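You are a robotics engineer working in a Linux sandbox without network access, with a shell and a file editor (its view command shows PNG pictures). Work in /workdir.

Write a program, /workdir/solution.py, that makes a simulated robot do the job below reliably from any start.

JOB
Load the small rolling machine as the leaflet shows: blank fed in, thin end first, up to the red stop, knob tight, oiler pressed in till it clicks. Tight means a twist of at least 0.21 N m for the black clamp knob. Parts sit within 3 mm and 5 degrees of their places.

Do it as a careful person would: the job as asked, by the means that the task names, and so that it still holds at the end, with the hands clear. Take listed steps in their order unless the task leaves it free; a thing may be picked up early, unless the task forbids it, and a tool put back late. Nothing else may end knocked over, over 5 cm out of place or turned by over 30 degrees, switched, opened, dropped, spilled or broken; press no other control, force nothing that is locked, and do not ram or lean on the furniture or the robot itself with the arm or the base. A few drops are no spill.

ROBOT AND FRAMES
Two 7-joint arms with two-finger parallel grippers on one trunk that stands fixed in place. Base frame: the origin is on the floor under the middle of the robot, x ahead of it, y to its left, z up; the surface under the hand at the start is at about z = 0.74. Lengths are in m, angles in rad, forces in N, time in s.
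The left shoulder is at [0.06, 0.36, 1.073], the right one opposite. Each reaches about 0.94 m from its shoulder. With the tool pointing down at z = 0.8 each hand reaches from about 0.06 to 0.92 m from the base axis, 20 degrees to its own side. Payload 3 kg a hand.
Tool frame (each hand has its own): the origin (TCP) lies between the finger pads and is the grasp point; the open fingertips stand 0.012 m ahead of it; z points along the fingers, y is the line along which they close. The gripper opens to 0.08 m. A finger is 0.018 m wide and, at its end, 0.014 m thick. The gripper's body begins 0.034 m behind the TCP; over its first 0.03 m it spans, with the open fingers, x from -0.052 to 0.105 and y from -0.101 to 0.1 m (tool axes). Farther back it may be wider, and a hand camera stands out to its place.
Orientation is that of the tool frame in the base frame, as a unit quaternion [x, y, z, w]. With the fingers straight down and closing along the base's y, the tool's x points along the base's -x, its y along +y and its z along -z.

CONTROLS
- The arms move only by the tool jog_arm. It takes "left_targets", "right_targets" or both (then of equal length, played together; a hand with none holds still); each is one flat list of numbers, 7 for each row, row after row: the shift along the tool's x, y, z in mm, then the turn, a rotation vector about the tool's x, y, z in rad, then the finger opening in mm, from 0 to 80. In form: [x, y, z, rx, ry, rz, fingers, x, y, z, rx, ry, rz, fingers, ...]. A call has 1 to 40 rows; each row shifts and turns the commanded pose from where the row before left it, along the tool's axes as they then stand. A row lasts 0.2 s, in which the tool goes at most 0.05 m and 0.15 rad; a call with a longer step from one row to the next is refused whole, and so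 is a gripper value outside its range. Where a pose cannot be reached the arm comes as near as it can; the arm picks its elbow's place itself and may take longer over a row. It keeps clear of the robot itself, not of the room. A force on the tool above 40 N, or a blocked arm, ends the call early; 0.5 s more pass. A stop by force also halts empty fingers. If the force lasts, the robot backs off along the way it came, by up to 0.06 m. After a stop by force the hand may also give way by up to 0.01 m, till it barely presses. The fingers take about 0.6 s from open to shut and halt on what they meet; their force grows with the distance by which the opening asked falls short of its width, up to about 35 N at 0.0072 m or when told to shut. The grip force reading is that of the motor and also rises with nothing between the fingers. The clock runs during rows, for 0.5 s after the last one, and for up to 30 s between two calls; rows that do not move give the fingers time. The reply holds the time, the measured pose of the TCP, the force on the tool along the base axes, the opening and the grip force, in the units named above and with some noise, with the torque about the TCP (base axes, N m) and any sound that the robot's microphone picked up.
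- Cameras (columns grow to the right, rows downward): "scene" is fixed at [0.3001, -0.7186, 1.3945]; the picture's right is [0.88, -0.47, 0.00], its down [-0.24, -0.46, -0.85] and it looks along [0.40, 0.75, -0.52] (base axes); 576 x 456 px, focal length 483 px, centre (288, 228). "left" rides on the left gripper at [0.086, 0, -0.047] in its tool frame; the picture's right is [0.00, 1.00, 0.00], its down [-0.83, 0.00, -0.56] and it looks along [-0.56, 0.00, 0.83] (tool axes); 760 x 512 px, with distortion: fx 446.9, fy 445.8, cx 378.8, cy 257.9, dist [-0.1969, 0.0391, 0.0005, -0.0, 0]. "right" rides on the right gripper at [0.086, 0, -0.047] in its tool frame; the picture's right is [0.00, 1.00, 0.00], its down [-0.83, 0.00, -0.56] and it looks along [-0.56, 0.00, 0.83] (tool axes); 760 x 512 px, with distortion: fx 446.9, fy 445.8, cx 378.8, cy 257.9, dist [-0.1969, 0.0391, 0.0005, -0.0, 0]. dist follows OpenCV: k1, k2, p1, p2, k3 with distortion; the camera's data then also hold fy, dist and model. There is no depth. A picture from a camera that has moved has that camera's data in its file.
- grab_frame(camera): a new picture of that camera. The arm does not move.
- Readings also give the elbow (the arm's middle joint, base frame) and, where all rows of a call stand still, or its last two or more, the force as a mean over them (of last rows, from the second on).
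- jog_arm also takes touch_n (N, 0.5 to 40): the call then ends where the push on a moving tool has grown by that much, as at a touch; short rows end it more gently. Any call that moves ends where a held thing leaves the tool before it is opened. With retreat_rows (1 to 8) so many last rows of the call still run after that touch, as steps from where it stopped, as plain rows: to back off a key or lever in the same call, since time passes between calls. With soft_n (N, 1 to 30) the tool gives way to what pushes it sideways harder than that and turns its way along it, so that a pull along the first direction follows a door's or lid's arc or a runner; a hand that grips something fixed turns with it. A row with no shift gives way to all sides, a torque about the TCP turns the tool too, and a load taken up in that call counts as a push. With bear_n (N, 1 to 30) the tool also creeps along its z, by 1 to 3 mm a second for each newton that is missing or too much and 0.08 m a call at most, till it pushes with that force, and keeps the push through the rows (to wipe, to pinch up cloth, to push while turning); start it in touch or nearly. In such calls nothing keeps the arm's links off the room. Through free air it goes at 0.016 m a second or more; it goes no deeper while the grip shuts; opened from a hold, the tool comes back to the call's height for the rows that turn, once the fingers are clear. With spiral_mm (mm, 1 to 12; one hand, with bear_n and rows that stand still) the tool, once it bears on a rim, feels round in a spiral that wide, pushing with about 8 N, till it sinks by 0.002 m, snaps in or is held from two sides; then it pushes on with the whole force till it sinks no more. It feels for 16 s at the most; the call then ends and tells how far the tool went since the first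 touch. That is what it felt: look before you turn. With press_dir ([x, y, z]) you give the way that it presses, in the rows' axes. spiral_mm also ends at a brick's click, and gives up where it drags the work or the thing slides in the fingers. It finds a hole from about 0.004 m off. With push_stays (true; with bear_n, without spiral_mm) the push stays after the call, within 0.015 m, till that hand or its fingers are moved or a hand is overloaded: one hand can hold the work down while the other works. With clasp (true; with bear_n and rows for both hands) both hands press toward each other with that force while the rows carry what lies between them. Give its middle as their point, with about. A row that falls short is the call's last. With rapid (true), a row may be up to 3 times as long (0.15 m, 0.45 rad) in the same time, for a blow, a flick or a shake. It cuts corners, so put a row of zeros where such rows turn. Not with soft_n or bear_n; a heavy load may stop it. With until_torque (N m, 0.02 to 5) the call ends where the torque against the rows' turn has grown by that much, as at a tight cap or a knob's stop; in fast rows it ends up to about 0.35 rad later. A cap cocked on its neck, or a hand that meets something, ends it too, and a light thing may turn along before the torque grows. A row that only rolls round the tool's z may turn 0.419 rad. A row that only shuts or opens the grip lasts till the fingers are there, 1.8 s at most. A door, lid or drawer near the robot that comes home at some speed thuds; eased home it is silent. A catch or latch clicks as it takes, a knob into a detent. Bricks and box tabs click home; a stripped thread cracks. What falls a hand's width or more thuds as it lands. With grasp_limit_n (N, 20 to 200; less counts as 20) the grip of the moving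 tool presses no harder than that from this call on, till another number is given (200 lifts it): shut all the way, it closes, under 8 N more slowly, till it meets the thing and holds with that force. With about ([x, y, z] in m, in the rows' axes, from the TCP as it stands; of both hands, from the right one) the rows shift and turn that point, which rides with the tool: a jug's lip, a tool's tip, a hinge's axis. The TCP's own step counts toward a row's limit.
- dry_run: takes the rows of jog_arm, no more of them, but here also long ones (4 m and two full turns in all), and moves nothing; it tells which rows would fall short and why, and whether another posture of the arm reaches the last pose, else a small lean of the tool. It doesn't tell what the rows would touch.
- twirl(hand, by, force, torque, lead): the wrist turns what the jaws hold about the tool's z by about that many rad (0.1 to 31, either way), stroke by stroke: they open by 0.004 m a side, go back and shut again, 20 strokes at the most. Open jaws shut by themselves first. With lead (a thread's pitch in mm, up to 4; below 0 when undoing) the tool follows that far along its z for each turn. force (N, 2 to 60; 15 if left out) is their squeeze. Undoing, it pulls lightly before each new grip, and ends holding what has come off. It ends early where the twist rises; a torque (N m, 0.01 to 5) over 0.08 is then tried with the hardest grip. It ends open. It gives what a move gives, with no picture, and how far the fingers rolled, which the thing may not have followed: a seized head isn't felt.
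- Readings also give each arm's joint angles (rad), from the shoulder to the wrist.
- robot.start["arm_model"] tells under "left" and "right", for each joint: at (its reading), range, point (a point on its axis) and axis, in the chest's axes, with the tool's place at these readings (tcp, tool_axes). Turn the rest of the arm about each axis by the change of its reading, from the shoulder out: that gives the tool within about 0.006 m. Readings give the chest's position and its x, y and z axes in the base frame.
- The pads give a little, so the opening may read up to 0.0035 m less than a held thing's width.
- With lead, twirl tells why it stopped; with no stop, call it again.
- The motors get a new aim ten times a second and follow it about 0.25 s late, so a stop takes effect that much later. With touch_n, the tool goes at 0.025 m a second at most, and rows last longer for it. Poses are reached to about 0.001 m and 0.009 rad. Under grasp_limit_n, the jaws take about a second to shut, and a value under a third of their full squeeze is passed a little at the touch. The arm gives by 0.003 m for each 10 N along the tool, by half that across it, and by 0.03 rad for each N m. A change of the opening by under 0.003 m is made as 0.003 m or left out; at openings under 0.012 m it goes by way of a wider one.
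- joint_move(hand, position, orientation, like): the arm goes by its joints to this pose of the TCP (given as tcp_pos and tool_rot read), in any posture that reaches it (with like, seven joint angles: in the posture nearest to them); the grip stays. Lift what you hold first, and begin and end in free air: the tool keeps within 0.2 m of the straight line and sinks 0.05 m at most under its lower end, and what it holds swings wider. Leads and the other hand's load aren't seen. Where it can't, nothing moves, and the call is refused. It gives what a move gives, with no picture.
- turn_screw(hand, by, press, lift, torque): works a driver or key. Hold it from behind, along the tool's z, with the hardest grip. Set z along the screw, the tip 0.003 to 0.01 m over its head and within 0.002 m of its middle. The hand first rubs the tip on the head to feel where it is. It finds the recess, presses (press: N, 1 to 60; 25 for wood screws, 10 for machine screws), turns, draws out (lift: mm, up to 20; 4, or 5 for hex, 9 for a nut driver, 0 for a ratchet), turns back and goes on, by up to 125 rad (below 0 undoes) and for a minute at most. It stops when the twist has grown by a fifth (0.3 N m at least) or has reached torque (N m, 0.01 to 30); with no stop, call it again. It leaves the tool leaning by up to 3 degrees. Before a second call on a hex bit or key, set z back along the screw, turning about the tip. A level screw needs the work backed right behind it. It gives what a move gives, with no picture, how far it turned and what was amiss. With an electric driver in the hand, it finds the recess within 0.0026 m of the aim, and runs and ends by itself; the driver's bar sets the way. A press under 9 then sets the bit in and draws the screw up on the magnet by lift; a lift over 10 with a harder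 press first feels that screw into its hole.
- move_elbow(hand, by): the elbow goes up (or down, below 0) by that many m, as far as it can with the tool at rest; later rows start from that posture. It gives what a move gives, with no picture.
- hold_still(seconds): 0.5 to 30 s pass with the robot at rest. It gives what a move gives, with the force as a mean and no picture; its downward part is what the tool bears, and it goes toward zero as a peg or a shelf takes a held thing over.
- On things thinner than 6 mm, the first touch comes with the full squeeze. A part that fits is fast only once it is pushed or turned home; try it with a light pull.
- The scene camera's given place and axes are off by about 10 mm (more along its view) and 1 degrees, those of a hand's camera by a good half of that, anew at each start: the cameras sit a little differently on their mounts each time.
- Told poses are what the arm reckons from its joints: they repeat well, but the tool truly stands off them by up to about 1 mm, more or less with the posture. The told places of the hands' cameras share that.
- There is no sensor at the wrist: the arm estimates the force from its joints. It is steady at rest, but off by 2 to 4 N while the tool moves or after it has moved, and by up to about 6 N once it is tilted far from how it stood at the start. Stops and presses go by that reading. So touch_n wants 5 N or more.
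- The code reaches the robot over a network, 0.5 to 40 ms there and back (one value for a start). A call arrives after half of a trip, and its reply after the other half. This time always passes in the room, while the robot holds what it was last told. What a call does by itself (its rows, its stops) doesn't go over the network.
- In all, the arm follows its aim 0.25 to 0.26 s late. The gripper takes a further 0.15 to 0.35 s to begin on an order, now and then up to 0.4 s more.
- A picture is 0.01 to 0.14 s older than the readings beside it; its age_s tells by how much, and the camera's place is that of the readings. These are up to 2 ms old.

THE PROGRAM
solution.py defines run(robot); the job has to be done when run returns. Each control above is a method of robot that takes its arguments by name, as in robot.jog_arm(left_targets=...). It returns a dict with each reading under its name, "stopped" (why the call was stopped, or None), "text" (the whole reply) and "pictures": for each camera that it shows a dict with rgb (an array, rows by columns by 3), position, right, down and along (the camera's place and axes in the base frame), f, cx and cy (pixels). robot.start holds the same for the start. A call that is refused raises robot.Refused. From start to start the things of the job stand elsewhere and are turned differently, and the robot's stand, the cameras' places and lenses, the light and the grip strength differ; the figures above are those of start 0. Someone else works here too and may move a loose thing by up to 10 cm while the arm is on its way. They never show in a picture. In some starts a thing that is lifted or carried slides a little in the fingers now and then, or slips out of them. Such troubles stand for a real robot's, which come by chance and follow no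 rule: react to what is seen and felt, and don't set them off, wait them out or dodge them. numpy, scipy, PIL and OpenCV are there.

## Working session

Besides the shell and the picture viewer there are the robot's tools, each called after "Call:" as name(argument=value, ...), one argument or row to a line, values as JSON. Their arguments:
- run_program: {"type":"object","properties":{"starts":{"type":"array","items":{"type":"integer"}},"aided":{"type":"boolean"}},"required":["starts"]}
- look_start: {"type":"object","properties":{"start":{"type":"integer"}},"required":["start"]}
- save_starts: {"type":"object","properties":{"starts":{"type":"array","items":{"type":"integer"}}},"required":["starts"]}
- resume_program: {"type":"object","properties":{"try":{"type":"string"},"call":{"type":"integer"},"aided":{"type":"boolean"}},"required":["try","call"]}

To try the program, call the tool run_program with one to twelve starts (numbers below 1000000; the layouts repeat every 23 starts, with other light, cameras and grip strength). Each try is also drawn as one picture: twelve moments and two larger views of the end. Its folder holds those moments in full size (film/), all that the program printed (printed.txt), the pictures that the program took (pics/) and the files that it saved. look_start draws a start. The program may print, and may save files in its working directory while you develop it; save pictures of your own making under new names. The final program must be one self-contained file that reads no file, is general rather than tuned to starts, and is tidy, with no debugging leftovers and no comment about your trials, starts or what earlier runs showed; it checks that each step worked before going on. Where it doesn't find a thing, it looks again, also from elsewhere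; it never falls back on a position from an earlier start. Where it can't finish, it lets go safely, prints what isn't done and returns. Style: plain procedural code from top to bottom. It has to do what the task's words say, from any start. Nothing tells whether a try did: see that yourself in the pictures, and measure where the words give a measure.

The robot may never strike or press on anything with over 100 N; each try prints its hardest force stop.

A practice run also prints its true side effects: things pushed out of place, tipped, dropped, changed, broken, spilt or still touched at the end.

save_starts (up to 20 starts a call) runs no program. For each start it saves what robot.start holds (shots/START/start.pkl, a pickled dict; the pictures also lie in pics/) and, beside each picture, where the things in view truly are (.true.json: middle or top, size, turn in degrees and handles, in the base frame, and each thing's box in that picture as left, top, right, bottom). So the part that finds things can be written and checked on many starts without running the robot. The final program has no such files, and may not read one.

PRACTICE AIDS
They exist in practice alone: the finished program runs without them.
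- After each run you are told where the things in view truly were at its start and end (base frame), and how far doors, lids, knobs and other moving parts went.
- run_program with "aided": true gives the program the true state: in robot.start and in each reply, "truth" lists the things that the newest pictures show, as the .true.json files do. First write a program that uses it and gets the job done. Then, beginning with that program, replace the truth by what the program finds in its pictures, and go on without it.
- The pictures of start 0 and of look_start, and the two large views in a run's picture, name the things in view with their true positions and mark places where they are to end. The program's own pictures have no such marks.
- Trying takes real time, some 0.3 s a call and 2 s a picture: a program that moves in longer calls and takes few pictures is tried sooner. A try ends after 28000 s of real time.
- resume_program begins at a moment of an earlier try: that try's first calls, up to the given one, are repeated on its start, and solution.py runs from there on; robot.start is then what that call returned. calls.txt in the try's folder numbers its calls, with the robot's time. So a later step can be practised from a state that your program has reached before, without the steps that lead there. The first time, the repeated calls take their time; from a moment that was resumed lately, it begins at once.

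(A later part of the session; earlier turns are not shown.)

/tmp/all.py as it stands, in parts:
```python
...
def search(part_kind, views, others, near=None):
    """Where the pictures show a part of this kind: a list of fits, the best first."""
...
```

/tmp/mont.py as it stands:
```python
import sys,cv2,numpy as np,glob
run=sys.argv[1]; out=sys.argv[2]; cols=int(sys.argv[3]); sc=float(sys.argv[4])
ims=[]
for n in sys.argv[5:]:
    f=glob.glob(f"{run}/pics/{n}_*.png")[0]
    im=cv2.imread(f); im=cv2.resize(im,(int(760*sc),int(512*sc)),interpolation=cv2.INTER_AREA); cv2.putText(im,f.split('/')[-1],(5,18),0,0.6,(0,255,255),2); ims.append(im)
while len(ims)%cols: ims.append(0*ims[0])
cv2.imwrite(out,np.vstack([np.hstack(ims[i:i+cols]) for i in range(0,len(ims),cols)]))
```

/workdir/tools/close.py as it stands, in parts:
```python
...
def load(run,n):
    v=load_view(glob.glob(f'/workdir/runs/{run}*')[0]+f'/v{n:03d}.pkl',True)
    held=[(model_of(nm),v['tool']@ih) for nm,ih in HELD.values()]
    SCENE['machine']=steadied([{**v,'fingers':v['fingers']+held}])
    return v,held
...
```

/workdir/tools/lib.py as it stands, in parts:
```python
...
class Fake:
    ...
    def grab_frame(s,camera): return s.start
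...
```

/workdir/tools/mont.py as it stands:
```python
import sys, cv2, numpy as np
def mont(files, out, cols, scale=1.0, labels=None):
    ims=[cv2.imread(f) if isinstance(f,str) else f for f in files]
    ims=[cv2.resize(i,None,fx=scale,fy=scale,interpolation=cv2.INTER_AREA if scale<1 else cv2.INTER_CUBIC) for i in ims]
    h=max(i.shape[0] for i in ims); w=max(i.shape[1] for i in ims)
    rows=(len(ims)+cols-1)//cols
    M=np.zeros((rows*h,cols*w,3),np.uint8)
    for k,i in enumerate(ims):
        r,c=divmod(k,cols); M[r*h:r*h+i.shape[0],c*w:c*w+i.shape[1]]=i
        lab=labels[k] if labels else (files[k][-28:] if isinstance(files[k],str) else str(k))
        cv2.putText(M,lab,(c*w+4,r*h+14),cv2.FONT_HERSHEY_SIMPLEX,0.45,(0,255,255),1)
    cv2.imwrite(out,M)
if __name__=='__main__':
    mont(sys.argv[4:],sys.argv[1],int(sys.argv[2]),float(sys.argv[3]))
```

```bash
cd /workdir && cat src/50_move.py | sed -n 1,212p; awk '$2>690 && $2<1010' runs/070_start142/calls.txt | tr '\n' ';' | sed 's/ s jog_arm/j/g; s/ s grab_frame/G/g'
```

```text
# ---------------------------------------------------------------- moving and looking

LINK = {}                             # the robot and its newest readings
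JAWS = {"left": 80.0, "right": 80.0}  # the opening last asked of each hand
AIM = {}                              # the pose last asked of each hand
HEARD = []                            # what the microphone has picked up
OTHER = {"left": "right", "right": "left"}


class Trouble(Exception):
    """A step did not go as it should."""


class OutOfReach(Trouble):
    """An arm came to one of its limits."""


def order(control, **arguments):
    try:
        LINK["reply"] = getattr(LINK["robot"], control)(**arguments)
    except LINK["robot"].Refused as refusal:
        raise Trouble(f"{control} was refused: {refusal}")
    HEARD.append(str(LINK["reply"].get("heard", "")))
    return LINK["reply"]


def reading(hand, name):
    return np.array(LINK["reply"][f"{hand}_{name}"], float)


def tool_pose(hand):
    return frame(reading(hand, "tcp_pos") * 1000, Rotation.from_quat(reading(hand, "tool_rot")).as_matrix())


def width(hand):
    return float(reading(hand, "grip_width")) * 1000


def follow(hand, poses, still=0, **options):
    """Leads the tool through the poses, and tells why it was stopped, if it was."""
    path = [AIM[hand]] + list(poses)
    steps = [inv(a) @ b for a, b in zip(path, poses)] + [np.eye(4)] * still
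    rows = np.array([[*step[:3, 3], *rotvec(step), JAWS[hand]] for step in steps])
    AIM[hand] = path[-1]
    for first in range(0, len(rows), 40):
        reply = order("jog_arm", **{f"{hand}_targets": rows[first:first + 40].ravel().tolist()}, **options)
        if "row's line" in reply["text"]:
            on_line = [pose for a, b in zip(path, poses) for pose in [a] + line(a, b, 0.1, 0.002)]
            AIM[hand] = min(on_line, key=lambda pose, now=tool_pose(hand): np.hypot(*miss(pose, now)))
        elif reply["stopped"] or "out of reach" in reply["text"]:
            AIM[hand] = tool_pose(hand)
        else:
            continue
        break
    if hand in HELD and (width(hand) < 4 or "left the tool" in reply["text"]):
        name = HELD.pop(hand)[0]
        LAST_SEEN[name] = tool_pose(hand)[:3, 3]
        raise Trouble(f"the {name} has slipped out of the fingers")
    return reply["stopped"]


def set_jaws(hand, opening):
    JAWS[hand] = float(np.clip(opening, 0, 80))
    follow(hand, [], still=2)


def miss(a, b):
    """How far two poses lie apart, in mm and in degrees."""
    return np.linalg.norm(a[:3, 3] - b[:3, 3]), np.degrees(np.linalg.norm(rotvec(inv(a) @ b)))


def move(hand, poses, still=0):
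    """A move through free air, which has to arrive."""
    stopped = follow(hand, poses, still)
    distance, angle = miss(tool_pose(hand), poses[-1])
    if stopped:
        raise Trouble(f"the {hand} hand was stopped on its way: {stopped}")
    if distance > 12 or angle > 5:
        raise OutOfReach(f"the {hand} hand cannot get there")
    now, aim = tool_pose(hand), AIM[hand]     # the arm rounds its aim; a larger gap is an error in the note of it
    gap, twist = now[:3, 3] - aim[:3, 3], rotvec(now @ inv(aim))
    AIM[hand] = frame(now[:3, 3] - gap.clip(-0.6, 0.6), rot(-twist.clip(-0.006, 0.006)) @ now[:3, :3])


def load_points(hand):
    """Points on the fingers and on what they hold, in the tool's frame."""
    points = finger_points(max(width(hand), JAWS[hand]))
    if hand in HELD:
        name, in_hand = HELD[hand]
        points = np.vstack([points, carry(in_hand, skin(model_of(name)["solids"], 8.0))])
    return points


def lift_needed(hand, tools, gap, margin, lowest=0.0):
    """By how much each tool pose must be raised to keep all that goes with it the margin above what is within the gap."""
    points = np.concatenate([body_points(hand, tools), carry_all(tools, load_points(hand))], 1)
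    floor = height_at(widened(height_map(surroundings()), gap), points) + margin
    return (np.maximum(floor, SCENE["bench"] + lowest) - points[..., 2]).max(1)


def lift_to_travel(hand, tools):
    return lift_needed(hand, tools, 20, CARRY_GAP) if hand in HELD else lift_needed(hand, tools, 20, 15, TRAVEL_Z)


def route(hand, start, end):
    """The way from one pose to another, which rises and sinks once to clear all that lies between them."""
    across = sweep(hand, start, end)
    for _ in range(3):
        heights = ndimage.maximum_filter1d(across[:, 2, 3] + lift_to_travel(hand, across), 7)
        if hand in HELD:
            heights[[0, -1]] = np.maximum(heights[[0, -1]], (start[2, 3], end[2, 3]))
        else:
            heights = np.maximum(heights.max(), across[:, 2, 3])
        across[:, 2, 3] = np.minimum(np.maximum.accumulate(heights), np.maximum.accumulate(heights[::-1])[::-1])
        too_far = (posture(hand, across)["stretch"] - UPPER_ARM - FOREARM + 3).clip(0)
        if too_far.max() < 1:
            break
        inward = (SHOULDER[hand] - across[:, :3, 3]) * (1, 1, 0)
        across[:, :3, 3] += inward * (too_far / np.linalg.norm(inward, axis=1))[:, None]
    stations = [start, *across[::3], end]
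    return [pose for a, b in zip(stations, stations[1:]) for pose in line(a, b, 48, 0.145)]


def unwind(hand):
    """Brings an arm that has come to a joint's end back to an easy posture, high over the bench."""
    place = np.array([620, SHOULDER[hand][1], SCENE["bench"] + 300])
    follow(hand, route(hand, AIM[hand], frame(place, AIM[hand][:3, :3])))
    if np.linalg.norm(tool_pose(hand)[:3, 3] - place) < 100:
        order("joint_move", hand=hand, position=(place / 1000).tolist(), orientation=[0.0, 1.0, 0.0, 0.0],
              like=[float(angle) for angle in LINK["robot"].start[f"{hand}_joint angles"]])
        AIM[hand] = tool_pose(hand)


def turned_over(hand):
    """Whether the shoulder has swung round, which leaves the elbow low and the joints there near their ends."""
    return (np.abs(reading(hand, "joint angles")[[0, 2]]) > (2.0, 1.4)).any()


def go(hand, target):
    try:
        move(hand, route(hand, AIM[hand], target), still=1)
        cramped = turned_over(hand)
    except OutOfReach:
        cramped = True
    if cramped:
        log("   UNWIND", reading(hand, "joint angles"))
        unwind(hand)
        move(hand, route(hand, AIM[hand], target), still=1)


def park(hand):
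    parking = shift(SHOULDER[hand][0] + 330, SHOULDER[hand][1] * 1.3, SCENE["bench"] + 330) @ DOWN
    if miss(tool_pose(hand), parking)[0] > 30:
        go(hand, parking)


def travel(hand, target):
    park(OTHER[hand])
    go(hand, target)


def snap(hand):
    picture = LINK["robot"].grab_frame(camera=hand)["pictures"][hand]
    return make_view(hand, picture, tool_pose(hand), width(hand))


CAMERA_IN_TOOL = shift(86, 0, -47) @ turn(EY, -34.2) @ turn(EZ, 90)


def viewpoints(target, azimuths, elevations, distance):
    """Tool poses whose camera looks at the target along each of these azimuths, down by each of these elevations."""
    return np.array([frame(target) @ turn(EZ, a) @ turn(EY, 90 + e) @ turn(EZ, 90) @ shift(0, 0, -distance)
                     @ inv(CAMERA_IN_TOOL) for a, e in zip(azimuths, elevations)])


def look_at(hand, target, azimuth, elevation, distance):
    """A picture of the target, from as near to the wished side as the arm gets."""
    sideways, up = (g.ravel() for g in np.meshgrid(np.arange(-90, 91, 10), np.arange(-30, 21, 5)))
    tools = viewpoints(target, azimuth + sideways, elevation + up, distance)
    cost = strain(hand, tools) + (sideways / 25) ** 2 + (up / 10) ** 2
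    cost[lift_to_travel(hand, tools) > 0] = np.inf
    if np.isinf(cost.min()):
        return []
    JAWS[hand] = 80.0
    travel(hand, tools[cost.argmin()])
    return [snap(hand)]


# For each hand: the point of the machine's frame to look at, the azimuth, the elevation and the distance.
SURVEY = {"right": [((-60, -330, 0), -60, 62, 400), ((-80, -320, 0), 0, 66, 400), ((-40, -220, 0), 75, 55, 390),
                    ((-10, -140, 20), 35, 78, 330), ((0, -100, 40), 5, 42, 300)],
          "left": [((-60, 180, 0), 55, 62, 400), ((-90, 170, 0), 0, 66, 400), ((-60, 110, 0), -75, 58, 400),
                   ((-20, -30, 20), -35, 78, 330), ((0, -60, 40), -5, 42, 300)]}
SWINGS = cycle([(0, 0), (25, 50), (-25, -50), (12, -25), (-12, 25)])


def survey():
    """Pictures of the whole bench; each survey is swung and shifted against the one before."""
    swing, aside = next(SWINGS)
    return [view for hand, looks in SURVEY.items() for point, azimuth, *rest in looks
            for view in look_at(hand, carry(SCENE["machine"], point + aside * EY), azimuth + swing, *rest)]


def connect(robot):
    """Takes in the robot's stand; gives the pictures of the start."""
    LINK.update(robot=robot, reply=robot.start)
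    chest = frame(np.array(robot.start["chest position"]) * 1000, np.array(robot.start["chest axes"], float).T)
    for hand in JAWS:
        AIM[hand] = tool_pose(hand)
        SHOULDER[hand] = carry(chest, np.array(robot.start["arm_model"][hand]["point"][1]) * 1000)
    return [make_view(hand, robot.start["pictures"][hand], tool_pose(hand), width(hand)) for hand in JAWS]
391 691.2j;392 694.3j;393 695.6j;394 699.3j;395 699.3G;396 701.5j;397 704.6j;398 705.9j;399 709.4j;400 709.5G;401 711.5j;402 714.7j;403 716.0j;404 719.5j;405 719.5G;406 721.7j;407 724.8j;408 726.1j;409 729.7j;410 729.7G;411 731.5j;412 734.6j;413 736.0j;414 739.5j;415 739.5G;416 741.6j;417 744.5j;418 746.3j;419 749.6j;420 749.6G;421 751.8j;422 754.7j;423 756.4j;424 759.8j;425 759.8G;426 761.9j;427 764.9j;428 766.0j;429 769.3j;430 769.4G;431 771.5j;432 773.8j;433 775.1j;434 777.6j;435 777.7G;436 779.1j;437 780.3j;438 782.0j;439 783.3j;440 783.4G;441 785.4j;442 794.2j;443 798.2j;444 798.2G;445 800.7j;446 800.7G;447 802.3j;448 803.6j;449 804.5j;450 805.8j;451 805.9G;452 807.1j;453 808.8j;454 808.8G;455 811.3j;456 813.2j;457 817.7j;458 817.7G;459 820.9j;460 820.9G;461 824.1j;462 824.1G;463 827.5j;464 827.5G;465 847.6j;466 847.6G;467 850.2j;468 850.2G;469 851.4j;470 852.6j;471 853.6j;472 855.4j;473 855.4G;474 856.7j;475 858.5j;476 860.0j;477 862.0j;478 865.6j;479 865.6G;480 868.8j;481 868.9G;482 872.0j;483 872.0G;484 875.4j;485 875.5G;486 901.0j;487 906.5j;488 911.6j;489 912.8j;490 914.9j;491 918.2j;492 918.2G;493 921.3j;494 921.3G;495 924.5j;496 924.5G;497 927.9j;498 927.9G;499 949.4j;500 949.4G;501 951.8j;502 951.8G;503 953.0j;504 954.0j;505 955.5j;506 957.5j;507 957.6G;508 958.8j;509 960.7j;510 962.3j;511 964.2j;512 966.4j;513 966.5G;514 969.6j;515 969.6G;516 972.8j;517 972.8G;518 976.1j;519 976.2G;520 1001.0j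;521 1006.9j;522 1008.5j;523 1009.6j;
```

```bash
cd /workdir && python - <<'P'
import glob,json
calls=[l.split() for l in open('runs/070_start142/calls.txt')]
g=[c for c in calls if c[3]=='grab_frame']
pics=[f for f in sorted(glob.glob('runs/070_start142/pics/*.png')) if not f.split('/')[-1].startswith('000')]
print(len(g),len(pics))
for c,f in zip(g,pics):
    if 380<float(c[1])<1000:
        j=json.load(open(f[:-4]+'.json'))
        print(c[0],c[1],f.split('/')[-1],[round(x*1000) for x in j['position']],j['along'])
P
```

```text
190 190
213 386.1 243_right.png [830, -166, 870] [0.1242, 0.6969, -0.7064]
216 391.1 246_right.png [801, -274, 977] [0.4168, 0.2433, -0.8758]
225 410.8 256_right.png [799, -155, 966] [0.4161, 0.2434, -0.8761]
227 415.7 258_right.png [736, -95, 909] [0.8124, 0.0005, -0.5831]
237 429.9 269_right.png [735, -95, 909] [0.8128, 0.001, -0.5827]
239 431.9 271_right.png [736, -96, 909] [0.8128, 0.0007, -0.5826]
248 445.6 280_right.png [737, -96, 910] [0.8126, 0.001, -0.5828]
250 448.0 282_right.png [737, -95, 909] [0.8126, 0.0008, -0.5829]
259 461.3 292_right.png [737, -96, 909] [0.8127, 0.001, -0.5827]
261 466.2 294_right.png [565, -256, 968] [0.1191, 0.2112, -0.9701]
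263 468.4 296_right.png [565, -256, 910] [0.1195, 0.2114, -0.9701]
268 473.5 301_right.png [565, -255, 869] [0.1231, 0.2107, -0.9698]
271 476.6 305_right.png [565, -255, 901] [0.1221, 0.2092, -0.9702]
273 482.2 307_right.png [923, -106, 989] [-0.2394, 0.0014, -0.9709]
277 485.4 311_right.png [922, -106, 966] [-0.2392, 0.0013, -0.9709]
288 501.9 323_right.png [923, -105, 886] [-0.2408, -0.0111, -0.9705]
292 505.4 327_right.png [922, -105, 910] [-0.2401, -0.0127, -0.9707]
295 517.5 330_right.png [641, -196, 910] [-0.3215, 0.7416, -0.5887]
297 519.9 332_right.png [641, -196, 813] [-0.3223, 0.7413, -0.5887]
302 524.9 337_right.png [640, -196, 773] [-0.3222, 0.7413, -0.5888]
305 527.8 341_right.png [640, -195, 804] [-0.322, 0.7413, -0.5889]
307 531.5 343_right.png [818, -195, 893] [0.3412, 0.7334, -0.5879]
311 534.9 347_right.png [818, -194, 869] [0.3409, 0.7336, -0.5878]
320 546.7 356_right.png [777, -54, 889] [0.6826, -0.4323, -0.5892]
323 554.8 359_right.png [822, -196, 910] [0.3125, 0.7482, -0.5852]
325 557.8 362_right.png [822, -196, 859] [0.3127, 0.7482, -0.5852]
330 567.4 367_right.png [822, -196, 859] [0.3133, 0.7495, -0.5832]
335 576.8 372_right.png [822, -196, 859] [0.3143, 0.7464, -0.5865]
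340 587.3 378_right.png [822, -197, 859] [0.3098, 0.7487, -0.5861]
345 599.0 383_right.png [822, -197, 859] [0.3114, 0.7504, -0.5831]
350 609.1 388_right.png [822, -197, 859] [0.3131, 0.7502, -0.5823]
355 618.7 394_right.png [822, -197, 859] [0.3149, 0.7491, -0.5828]
360 628.9 399_right.png [822, -197, 859] [0.3121, 0.751, -0.5818]
365 638.9 404_right.png [822, -197, 860] [0.3137, 0.7475, -0.5855]
370 648.8 409_right.png [822, -197, 859] [0.3108, 0.7498, -0.5842]
375 658.8 415_right.png [822, -196, 859] [0.3131, 0.7482, -0.5848]
380 668.8 420_right.png [822, -197, 860] [0.3099, 0.7496, -0.5848]
385 679.0 425_right.png [822, -197, 859] [0.3086, 0.7514, -0.5833]
390 689.0 431_right.png [822, -197, 860] [0.3104, 0.7483, -0.5863]
395 699.3 436_right.png [822, -196, 859] [0.3117, 0.749, -0.5846]
400 709.5 441_right.png [822, -197, 859] [0.3106, 0.7513, -0.5822]
405 719.5 446_right.png [822, -196, 859] [0.3086, 0.7488, -0.5865]
410 729.7 452_right.png [822, -197, 859] [0.3132, 0.748, -0.5852]
415 739.5 457_right.png [822, -196, 859] [0.31, 0.749, -0.5856]
420 749.6 462_right.png [822, -197, 860] [0.3124, 0.7474, -0.5864]
425 759.8 467_right.png [822, -197, 860] [0.3117, 0.7481, -0.5859]
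430 769.4 473_right.png [822, -196, 859] [0.3093, 0.7498, -0.5849]
435 777.7 478_right.png [822, -197, 860] [0.3072, 0.7512, -0.5843]
440 783.4 483_right.png [822, -197, 860] [0.3049, 0.7524, -0.5839]
444 798.2 487_left.png [599, 205, 893] [0.6113, -0.659, -0.4383]
446 800.7 489_left.png [599, 205, 797] [0.6117, -0.6587, -0.4381]
451 805.9 495_left.png [599, 204, 757] [0.6165, -0.6536, -0.4391]
454 808.8 498_left.png [599, 204, 790] [0.6166, -0.6535, -0.439]
458 817.7 502_left.png [634, 136, 1076] [0.2911, 0.0017, -0.9567]
460 820.9 504_left.png [607, 13, 1040] [0.3754, 0.3742, -0.848]
462 824.1 506_left.png [497, 136, 993] [0.7098, -0.0026, -0.7044]
464 827.5 508_left.png [630, 279, 1040] [0.2997, -0.4339, -0.8496]
466 847.6 510_left.png [617, 186, 894] [0.8993, -0.0045, -0.4372]
468 850.2 513_left.png [616, 185, 796] [0.8993, -0.0049, -0.4374]
473 855.4 518_left.png [616, 185, 757] [0.8994, -0.0052, -0.437]
479 865.6 524_left.png [618, 185, 1076] [0.2943, 0.0005, -0.9557]
481 868.9 526_left.png [591, 62, 1041] [0.3771, 0.3715, -0.8484]
483 872.0 528_left.png [481, 185, 994] [0.706, -0.0035, -0.7082]
485 875.5 530_left.png [614, 328, 1041] [0.3006, -0.4364, -0.848]
492 918.2 538_left.png [630, 106, 1076] [0.2945, 0.0018, -0.9556]
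494 921.3 540_left.png [602, -18, 1040] [0.3751, 0.3784, -0.8463]
496 924.5 542_left.png [493, 106, 993] [0.7086, 0.0004, -0.7056]
498 927.9 544_left.png [626, 249, 1040] [0.3054, -0.4325, -0.8484]
500 949.4 547_left.png [643, 96, 940] [0.558, 0.0635, -0.8274]
502 951.8 549_left.png [643, 97, 845] [0.5585, 0.0631, -0.8272]
507 957.6 554_left.png [643, 97, 805] [0.5583, 0.0624, -0.8273]
513 966.5 560_left.png [632, 107, 1076] [0.2927, -0.0005, -0.9562]
515 969.6 562_left.png [605, -17, 1040] [0.3747, 0.3733, -0.8486]
517 972.8 564_left.png [495, 106, 994] [0.7093, 0.0007, -0.7049]
519 976.2 566_left.png [629, 250, 1040] [0.2986, -0.436, -0.849]
```

```bash
cd /workdir && python /tmp/mont.py runs/070_start142 /tmp/a.png 4 0.55 489 495 498 502 513 518 524 528 538 549 554 560 562 564 566 258
```

```text
(no output)
```

View /tmp/a.png

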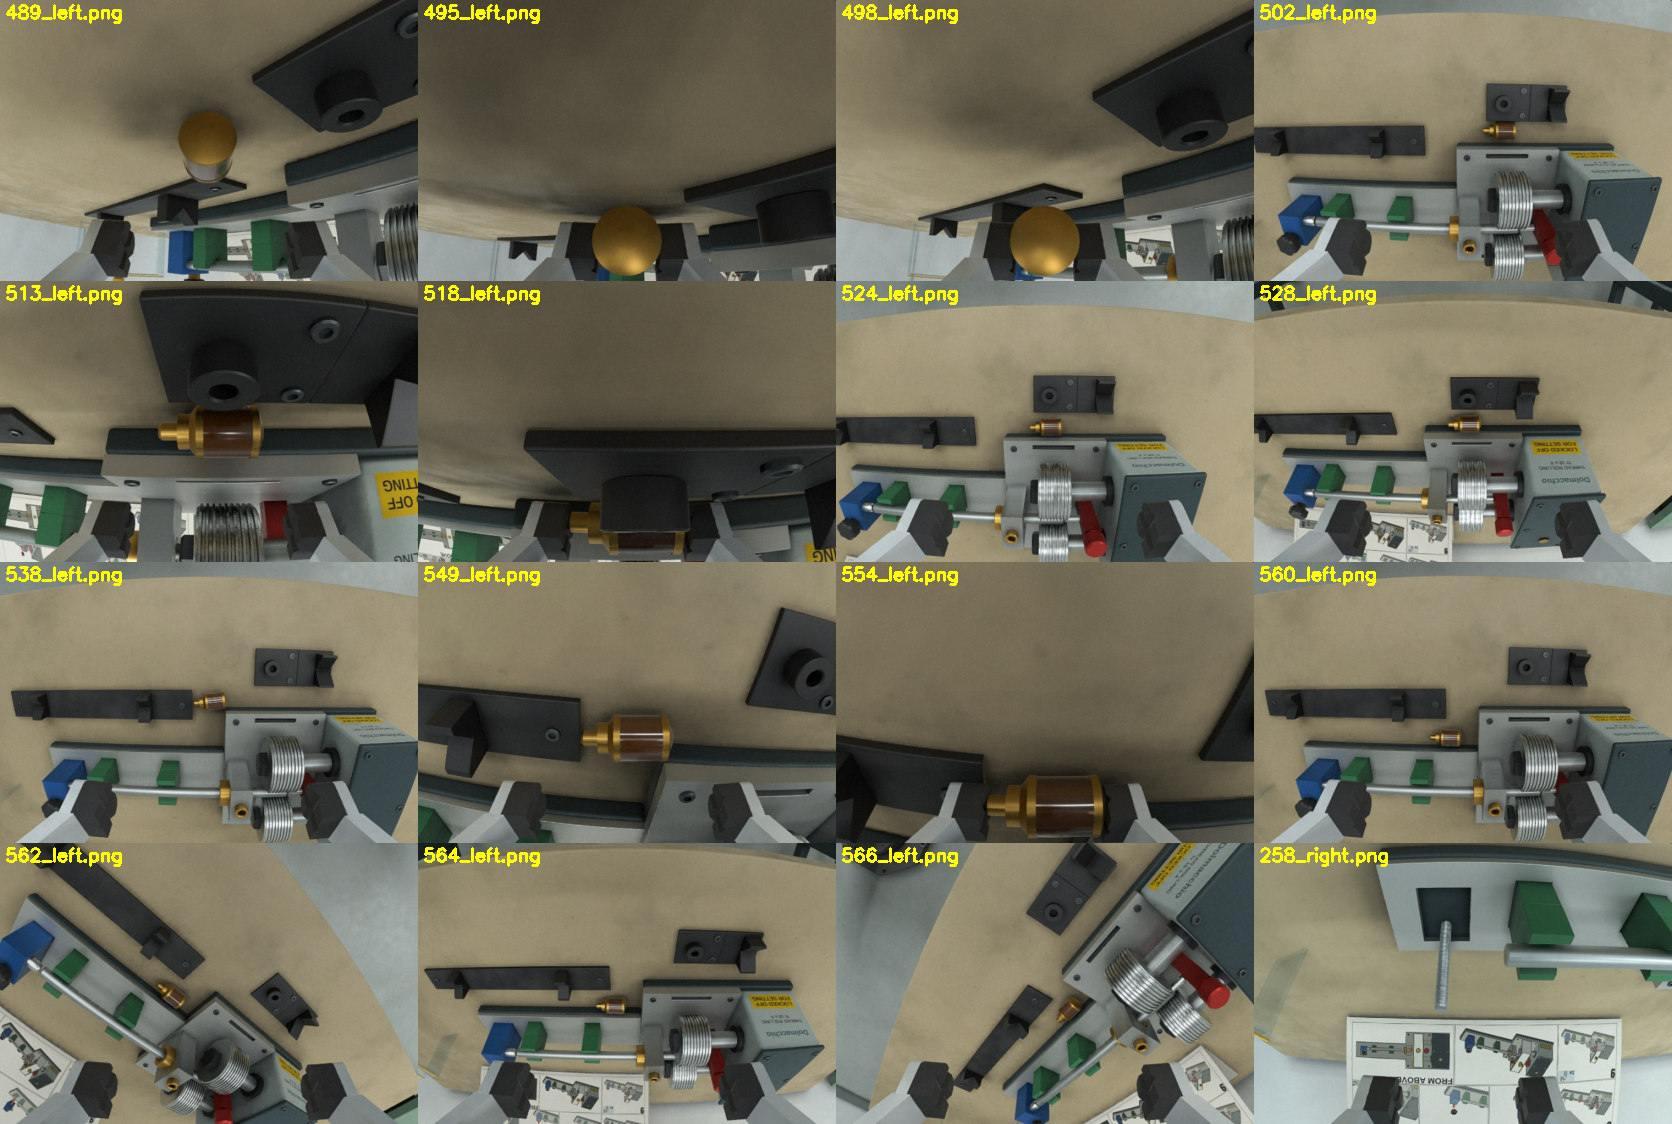

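```bash
cd /workdir && cp solution.py /tmp/final_b.py && rm -rf /tmp/src_final_b && cp -r src /tmp/src_final_b && sed -n 112,119p runs/070_start135/calls.txt && cat > solution.py <<'P'
import numpy as np
def run(robot):
    r = robot.start
    print(r["text"])
    for k in range(14):
        for cam in ("scene",):
            g = robot.grab_frame(camera=cam)
            print(k, g.get("t"), [t for t in g.get("truth", []) if "bush" in str(t)])
        r = robot.hold_still(seconds=0.5)
        print(r["t"], r.get("heard"))
P
```

```text
112 211.6 s jog_arm
113 212.5 s jog_arm
114 214.0 s jog_arm
115 214.1 s grab_frame
116 215.4 s jog_arm
117 217.2 s jog_arm
118 219.1 s jog_arm
119 224.3 s jog_arm
```

Call:
resume_program(
  try="070_start135",
  call=117,
  aided=true,
)

```text
start 135: the program ran to its end; ended at 232 s after 28 calls; force stops 0; side effects: none; picture: runs/071_start135/film.png
truly, at the start (base frame, m): green vee rest middle [0.637, -0.063, 0.769], turned -145.0 degrees; green vee rest middle [0.669, -0.437, 0.769], turned 145.0 degrees; red depth stop middle [0.699, 0.212, 0.796], turned -80.0 degrees; bronze guide bush middle [0.622, 0.165, 0.756], turned -136.0 degrees; short steel blank middle [0.735, -0.22, 0.766], turned -90.0 degrees; blue pusher block middle [0.675, -0.254, 0.774], turned -133.0 degrees; clear die guard middle [0.856, -0.302, 0.803], turned 65.0 degrees; black clamp knob middle [0.621, -0.352, 0.752], turned -111.0 degrees; brass drip oiler middle [0.601, 0.039, 0.752], turned 92.0 degrees
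truly, at the end (base frame, m): green vee rest middle [0.835, -0.102, 0.785], turned -91.0 degrees; green vee rest middle [0.835, -0.198, 0.785], turned 90.0 degrees; red depth stop middle [0.835, 0.088, 0.812], turned -90.0 degrees; bronze guide bush middle [0.031, 0.193, 0.061], turned 82.0 degrees; short steel blank middle [0.735, -0.22, 0.766], turned -90.0 degrees; blue pusher block middle [0.675, -0.254, 0.774], turned -133.0 degrees; clear die guard middle [0.856, -0.302, 0.803], turned 65.0 degrees; black clamp knob middle [0.621, -0.352, 0.752], turned -111.0 degrees; brass drip oiler middle [0.601, 0.039, 0.752], turned 92.0 degrees
1.0, 0.0], [0.0, 0.0, 1.0]]
stopped in row 5 (right hand): the held thing left the tool; the commanded pose is now the measured one
0 None [{'name': 'bronze guide bush', 'centre': [0.49, 0.135, 0.578], 'size': [0.038, 0.034, 0.034], 'yaw': 172.0, 'tilt': 85, 'foot_top_z': [0.556, 0.6]}]
218.3 thud
1 None [{'name': 'bronze guide bush', 'centre': [0.031, 0.193, 0.061], 'size': [0.038, 0.034, 0.034], 'yaw': 82.0, 'tilt': 24, 'foot_top_z': [0.036, 0.086]}]
219.3 None
2 None [{'name': 'bronze guide bush', 'centre': [0.031, 0.193, 0.061], 'size': [0.038, 0.034, 0.034], 'yaw': 82.0, 'tilt': 24, 'foot_top_z': [0.037, 0.086]}]
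220.4 None
3 None [{'name': 'bronze guide bush', 'centre': [0.031, 0.193, 0.061], 'size': [0.038, 0.034, 0.034], 'yaw': 82.0, 'tilt': 24, 'foot_top_z': [0.037, 0.086]}]
221.5 None
4 None [{'name': 'bronze guide bush', 'centre': [0.031, 0.193, 0.061], 'size': [0.038, 0.034, 0.034], 'yaw': 82.0, 'tilt': 24, 'foot_top_z': [0.037, 0.086]}]
222.6 None
5 None [{'name': 'bronze guide bush', 'centre': [0.031, 0.193, 0.061], 'size': [0.038, 0.034, 0.034], 'yaw': 82.0, 'tilt': 24, 'foot_top_z': [0.037, 0.086]}]
223.7 None
6 None [{'name': 'bronze guide bush', 'centre': [0.031, 0.193, 0.061], 'size': [0.038, 0.034, 0.034], 'yaw': 82.0, 'tilt': 24, 'foot_top_z': [0.037, 0.086]}]
224.8 None
7 None [{'name': 'bronze guide bush', 'centre': [0.031, 0.193, 0.061], 'size': [0.038, 0.034, 0.034], 'yaw': 82.0, 'tilt': 24, 'foot_top_z': [0.037, 0.086]}]
225.8 None
8 None [{'name': 'bronze guide bush', 'centre': [0.031, 0.193, 0.061], 'size': [0.038, 0.034, 0.034], 'yaw': 82.0, 'tilt': 24, 'foot_top_z': [0.037, 0.086]}]
226.9 None
9 None [{'name': 'bronze guide bush', 'centre': [0.031, 0.193, 0.061], 'size': [0.038, 0.034, 0.034], 'yaw': 82.0, 'tilt': 24, 'foot_top_z': [0.037, 0.086]}]
228.0 None
10 None [{'name': 'bronze guide bush', 'centre': [0.031, 0.193, 0.061], 'size': [0.038, 0.034, 0.034], 'yaw': 82.0, 'tilt': 24, 'foot_top_z': [0.037, 0.086]}]
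229.1 None
11 None [{'name': 'bronze guide bush', 'centre': [0.031, 0.193, 0.061], 'size': [0.038, 0.034, 0.034], 'yaw': 82.0, 'tilt': 24, 'foot_top_z': [0.037, 0.086]}]
230.2 None
12 None [{'name': 'bronze guide bush', 'centre': [0.031, 0.193, 0.061], 'size': [0.038, 0.034, 0.034], 'yaw': 82.0, 'tilt': 24, 'foot_top_z': [0.037, 0.086]}]
231.3 None
13 None [{'name': 'bronze guide bush', 'centre': [0.031, 0.193, 0.061], 'size': [0.038, 0.034, 0.034], 'yaw': 82.0, 'tilt': 24, 'foot_top_z': [0.037, 0.086]}]
232.4 None
```

```bash
cd /workdir && cp /tmp/final_b.py solution.py && python - <<'P'
import glob,re
n=0
for f in sorted(glob.glob('runs/0[3-9]*/log.txt')):
    L=open(f).read().split('\n')
    for i,l in enumerate(L):
        m=re.search(r'grip ([\d.]+) (46|38|53|57)(\.0)? ',l)
        if m:
            nxt=[x[:130] for x in L[i+1:i+9] if 'in hand' in x or 'left the tool' in x or 'slid' in x]
            print(f.split('/')[1],l[:60],'|',[x.split('#')[1][:70] for x in nxt[:3]])
P
grep -c . runs/0[3-6]*/log.txt | wc -l; cat runs/0[3-7]*/printed.txt | sed 's/^[a-z ]*: //' | sort | uniq -c | sort -rn | head -40
```

```text
042_start47  645.7 #327    grip 45.199999999999996 46 37.8 [-0.1  1.6  0 | ['329    in hand oiler 0.63 0.64 [-0.08 -0.19 -0.29  0.03  0.    0.08] [', '331    in hand oiler 0.67 0.69 [ 0.07 -0.01 -0.04  0.03  0.    0.11] [', '335    in hand oiler 0.69 0.69 [ 0.02 -0.01  0.01  0.02  0.    0.11] [']
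042_start60  276.6 #128    grip 37.8 38 38.7 [ 1.2  0.4 -0.6] | ['130    in hand bush 0.61 0.61 [-0.63  0.12 -0.37 -0.04 -0.    0.05] [-']
049_start70  691.7 #373    grip 45.199999999999996 46 43.0 [ 1.2 -0.4 -1 | ['375    in hand oiler 0.72 0.72 [-0.22 -0.26 -0.45 -0.02 -0.    0.02] [', '377    in hand oiler 0.70 0.73 [ 0.03  0.    0.02 -0.02 -0.    0.02] [', '381    in hand oiler 0.77 0.79 [-0.05 -0.   -0.06 -0.   -0.    0.01] [']
056_start79  832.6 #457    grip 45.1 46 31.2 [0.2 1.  0.6] | ['458    in hand oiler False 0.25 [-0.41  0.71 -0.05 -0.   -0.    0.05]', '458    slid oiler 0.25 [-0.41  0.71 -0.05 -0.   -0.    0.05]', '461    in hand oiler False 0.25 [-0.03  0.7   0.25  0.04  0.    0.04]']
056_start83  257.1 #136    grip 38.0 38 34.6 [ 0.7  1.4 -1. ] | ['140    in hand bush False 0.68 [-0.56 -0.04 -0.89  0.09 -0.   -0.06]']
059_start93  781.3 #436    grip 45.400000000000006 46 27.0 [-0.5  0.6 -1 | ['437    in hand oiler False 0.64 [-0.01 -0.19 -0.32  0.01  0.    0.03]', '440    in hand oiler True 0.77 [ 0.   -0.01 -0.08  0.    0.    0.  ]', '441       ~ jog_arm stopped in row 7 (left hand): the held thing left ']
062_start102  724.0 #359    grip 44.8 46 22.8 [-2.  -0.7  0.4] | ['360    in hand oiler False 0.18 [-0.14  0.33 -0.2  -0.01 -0.    0.03]', '360    slid oiler 0.18 [-0.14  0.33 -0.2  -0.01 -0.    0.03]', '363    in hand oiler False 0.27 [-0.36 -0.52 -0.16  0.01 -0.    0.02]']
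062_start106  254.7 #134    grip 37.8 38 34.7 [-1.1 -1.9  3.7] | ['138    in hand bush False 0.31 [ 0.37  0.94  0.31 -0.05  0.    0.04]', '138    slid bush 0.31 [ 0.37  0.94  0.31 -0.05  0.    0.04]']
063_start113  805.7 #409    grip 45.1 46 37.0 [ 1.5 -1.2  0.7] | ['410    in hand oiler False 0.67 [ 0.22 -0.2  -0.9   0.03  0.    0.13]', '413    in hand oiler True 0.82 [-0.11  0.01  0.11  0.02  0.   -0.01]', '415    in hand oiler True 0.80 [-0.12  0.03 -0.11  0.01  0.   -0.01]']
063_start116  632.0 #336    grip 45.3 46 25.2 [-1.   0.5 -0.1] | ['337    in hand oiler False 0.62 [-0.65 -0.16 -0.11  0.04 -0.   -0.  ]', '340    in hand oiler True 0.73 [ 0.02 -0.01  0.05 -0.    0.    0.02]', '342    in hand oiler True 0.72 [ 0.17  0.    0.17 -0.03  0.    0.02]']
068_start118  512.9 #216    grip 56.800000000000004 57 28.1 [ 1.5 -0.6 -1 | ['217    in hand rear rest False 0.72 [ 0.16 -0.01 -0.51  0.07  0.04 -0.', '220    in hand rear rest True 0.79 [ 0.09 -0.06 -0.   -0.02  0.01  0.0', '222    in hand rear rest True 0.72 [-0.12 -0.08  0.04  0.   -0.   -0.0']
89
     65 The machine is loaded.
     17 there is no place to put the oiler down
     17 there is no place to put the blank down
     16 the knob is not to be seen
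     16 the blank is not to be seen
     15 the stop is not to be seen
     15 the rear rest is not to be seen
     15 the pusher is no longer where it was
     14 the pusher has not got to its place
     14 the guard is not to be seen
     14 the bush is not to be seen
     14 the blank can neither be taken nor pushed
     13 the left hand did not arrive (out of reach)
     13 the blank has slipped out of the fingers
     12 the rear rest can neither be taken nor pushed
     12 the oiler can neither be taken nor pushed
     11 the oiler is no longer where it was
     11 the front rest has slipped out of the fingers
     11 the bush has slipped out of the fingers
     11 the blank is no longer where it was
      9 the right hand did not arrive (out of reach)
      9 the rear rest has slipped out of the fingers
      9 the blank lies otherwise than it seemed
      8 the pusher has slipped out of the fingers
      7 the bush does not go into its place
      6 the oiler has slipped out of the fingers
      6 the guard does not go into its slots
      6 the blank is not yet home
      5 the stop has slipped out of the fingers
      5 the pusher does not go into its place
      5 reached ['pusher\n']
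      4 the knob has slipped out of the fingers
      4 the guard has slipped out of the fingers
      4 the bush is no longer where it was
      4 the blank has slid too far in the fingers
      4 Not done: blank, pusher, knob, oiler, guard.
      3 the right hand met something on its way down
      3 the fingers did not close on the bush as they should
      3 reached ['knob\n']
      3 Traceback (most recent call last):
```

```bash
cd /workdir && cat tools/ed.py tools/build.sh; ls tools dev; sed -n 1,60p src/10_geom.py
```

```text
def sub(f,a,b,n=1):
    s=open(f).read();assert s.count(a)>=1,(f,a);open(f,'w').write(s.replace(a,b) if n==0 else s.replace(a,b,n))
G='src/10_geom.py';M='src/20_models.py';V='src/30_see.py';R='src/40_room.py';O='src/50_move.py';F='src/60_find.py';P='src/70_plan.py';A='src/80_act.py';S='src/85_steps.py';J='src/90_job.py'
#!/bin/bash
# usage: build.sh [dev hook files...]  -> solution.py
cd /workdir; cat src/*.py "$@" > solution.py; python -c "import ast;ast.parse(open('solution.py').read())" && wc -l solution.py
dev:
base0.py
hook_a.py
hook_b.py
hook_log.py
hook_r.py
hook_survey.py
hook_t.py
hook_v.py
resume.txt
torture.txt

tools:
build.sh
bundle.py
cal19.pkl
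cals.pkl
close.py
dims.py
ed.py
final.sh
lg
lib.py
mont.py
parts19.pkl
pecks.py
pk.py
shape.py
slides.py
test_bearings.py
test_blank.py
test_find.py
test_hand.py
test_plan.py
test_trace.py
tri.py
from itertools import cycle, product

import cv2
import numpy as np
from scipy import ndimage
from scipy.spatial import ConvexHull
from scipy.spatial.transform import Rotation

# ---------------------------------------------------------------- poses (4 x 4, lengths in mm)

EX, EY, EZ = np.eye(3)


def unit(v):
    return np.asarray(v, float) / np.linalg.norm(v)


def frame(place=(0, 0, 0), axes=np.eye(3)):
    pose = np.eye(4)
    pose[:3, :3], pose[:3, 3] = axes, place
    return pose


def shift(x, y, z):
    return frame((x, y, z))


def rot(vector):
    return cv2.Rodrigues(np.asarray(vector, float).copy())[0]


def rotvec(axes):
    return Rotation.from_matrix(axes[:3, :3]).as_rotvec()


def turn(axis, degrees):
    return frame(axes=rot(unit(axis) * np.radians(degrees)))


def inv(pose):
    return frame(-pose[:3, :3].T @ pose[:3, 3], pose[:3, :3].T)


def carry(pose, points):
    return np.asarray(points, float) @ pose[:3, :3].T + pose[:3, 3]


def nudged(pose, step):
    """The pose after a shift and a turn (six numbers) in its own axes."""
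    return pose @ frame(step[:3], rot(step[3:]))


def raised(pose, by):
    return shift(0, 0, by) @ pose


def spun(pose, centre, angles):
    """The pose turned by each of these angles about the vertical through the centre."""
    return np.array([frame(centre) @ turn(EZ, angle) @ frame(-centre) @ pose for angle in angles])
```

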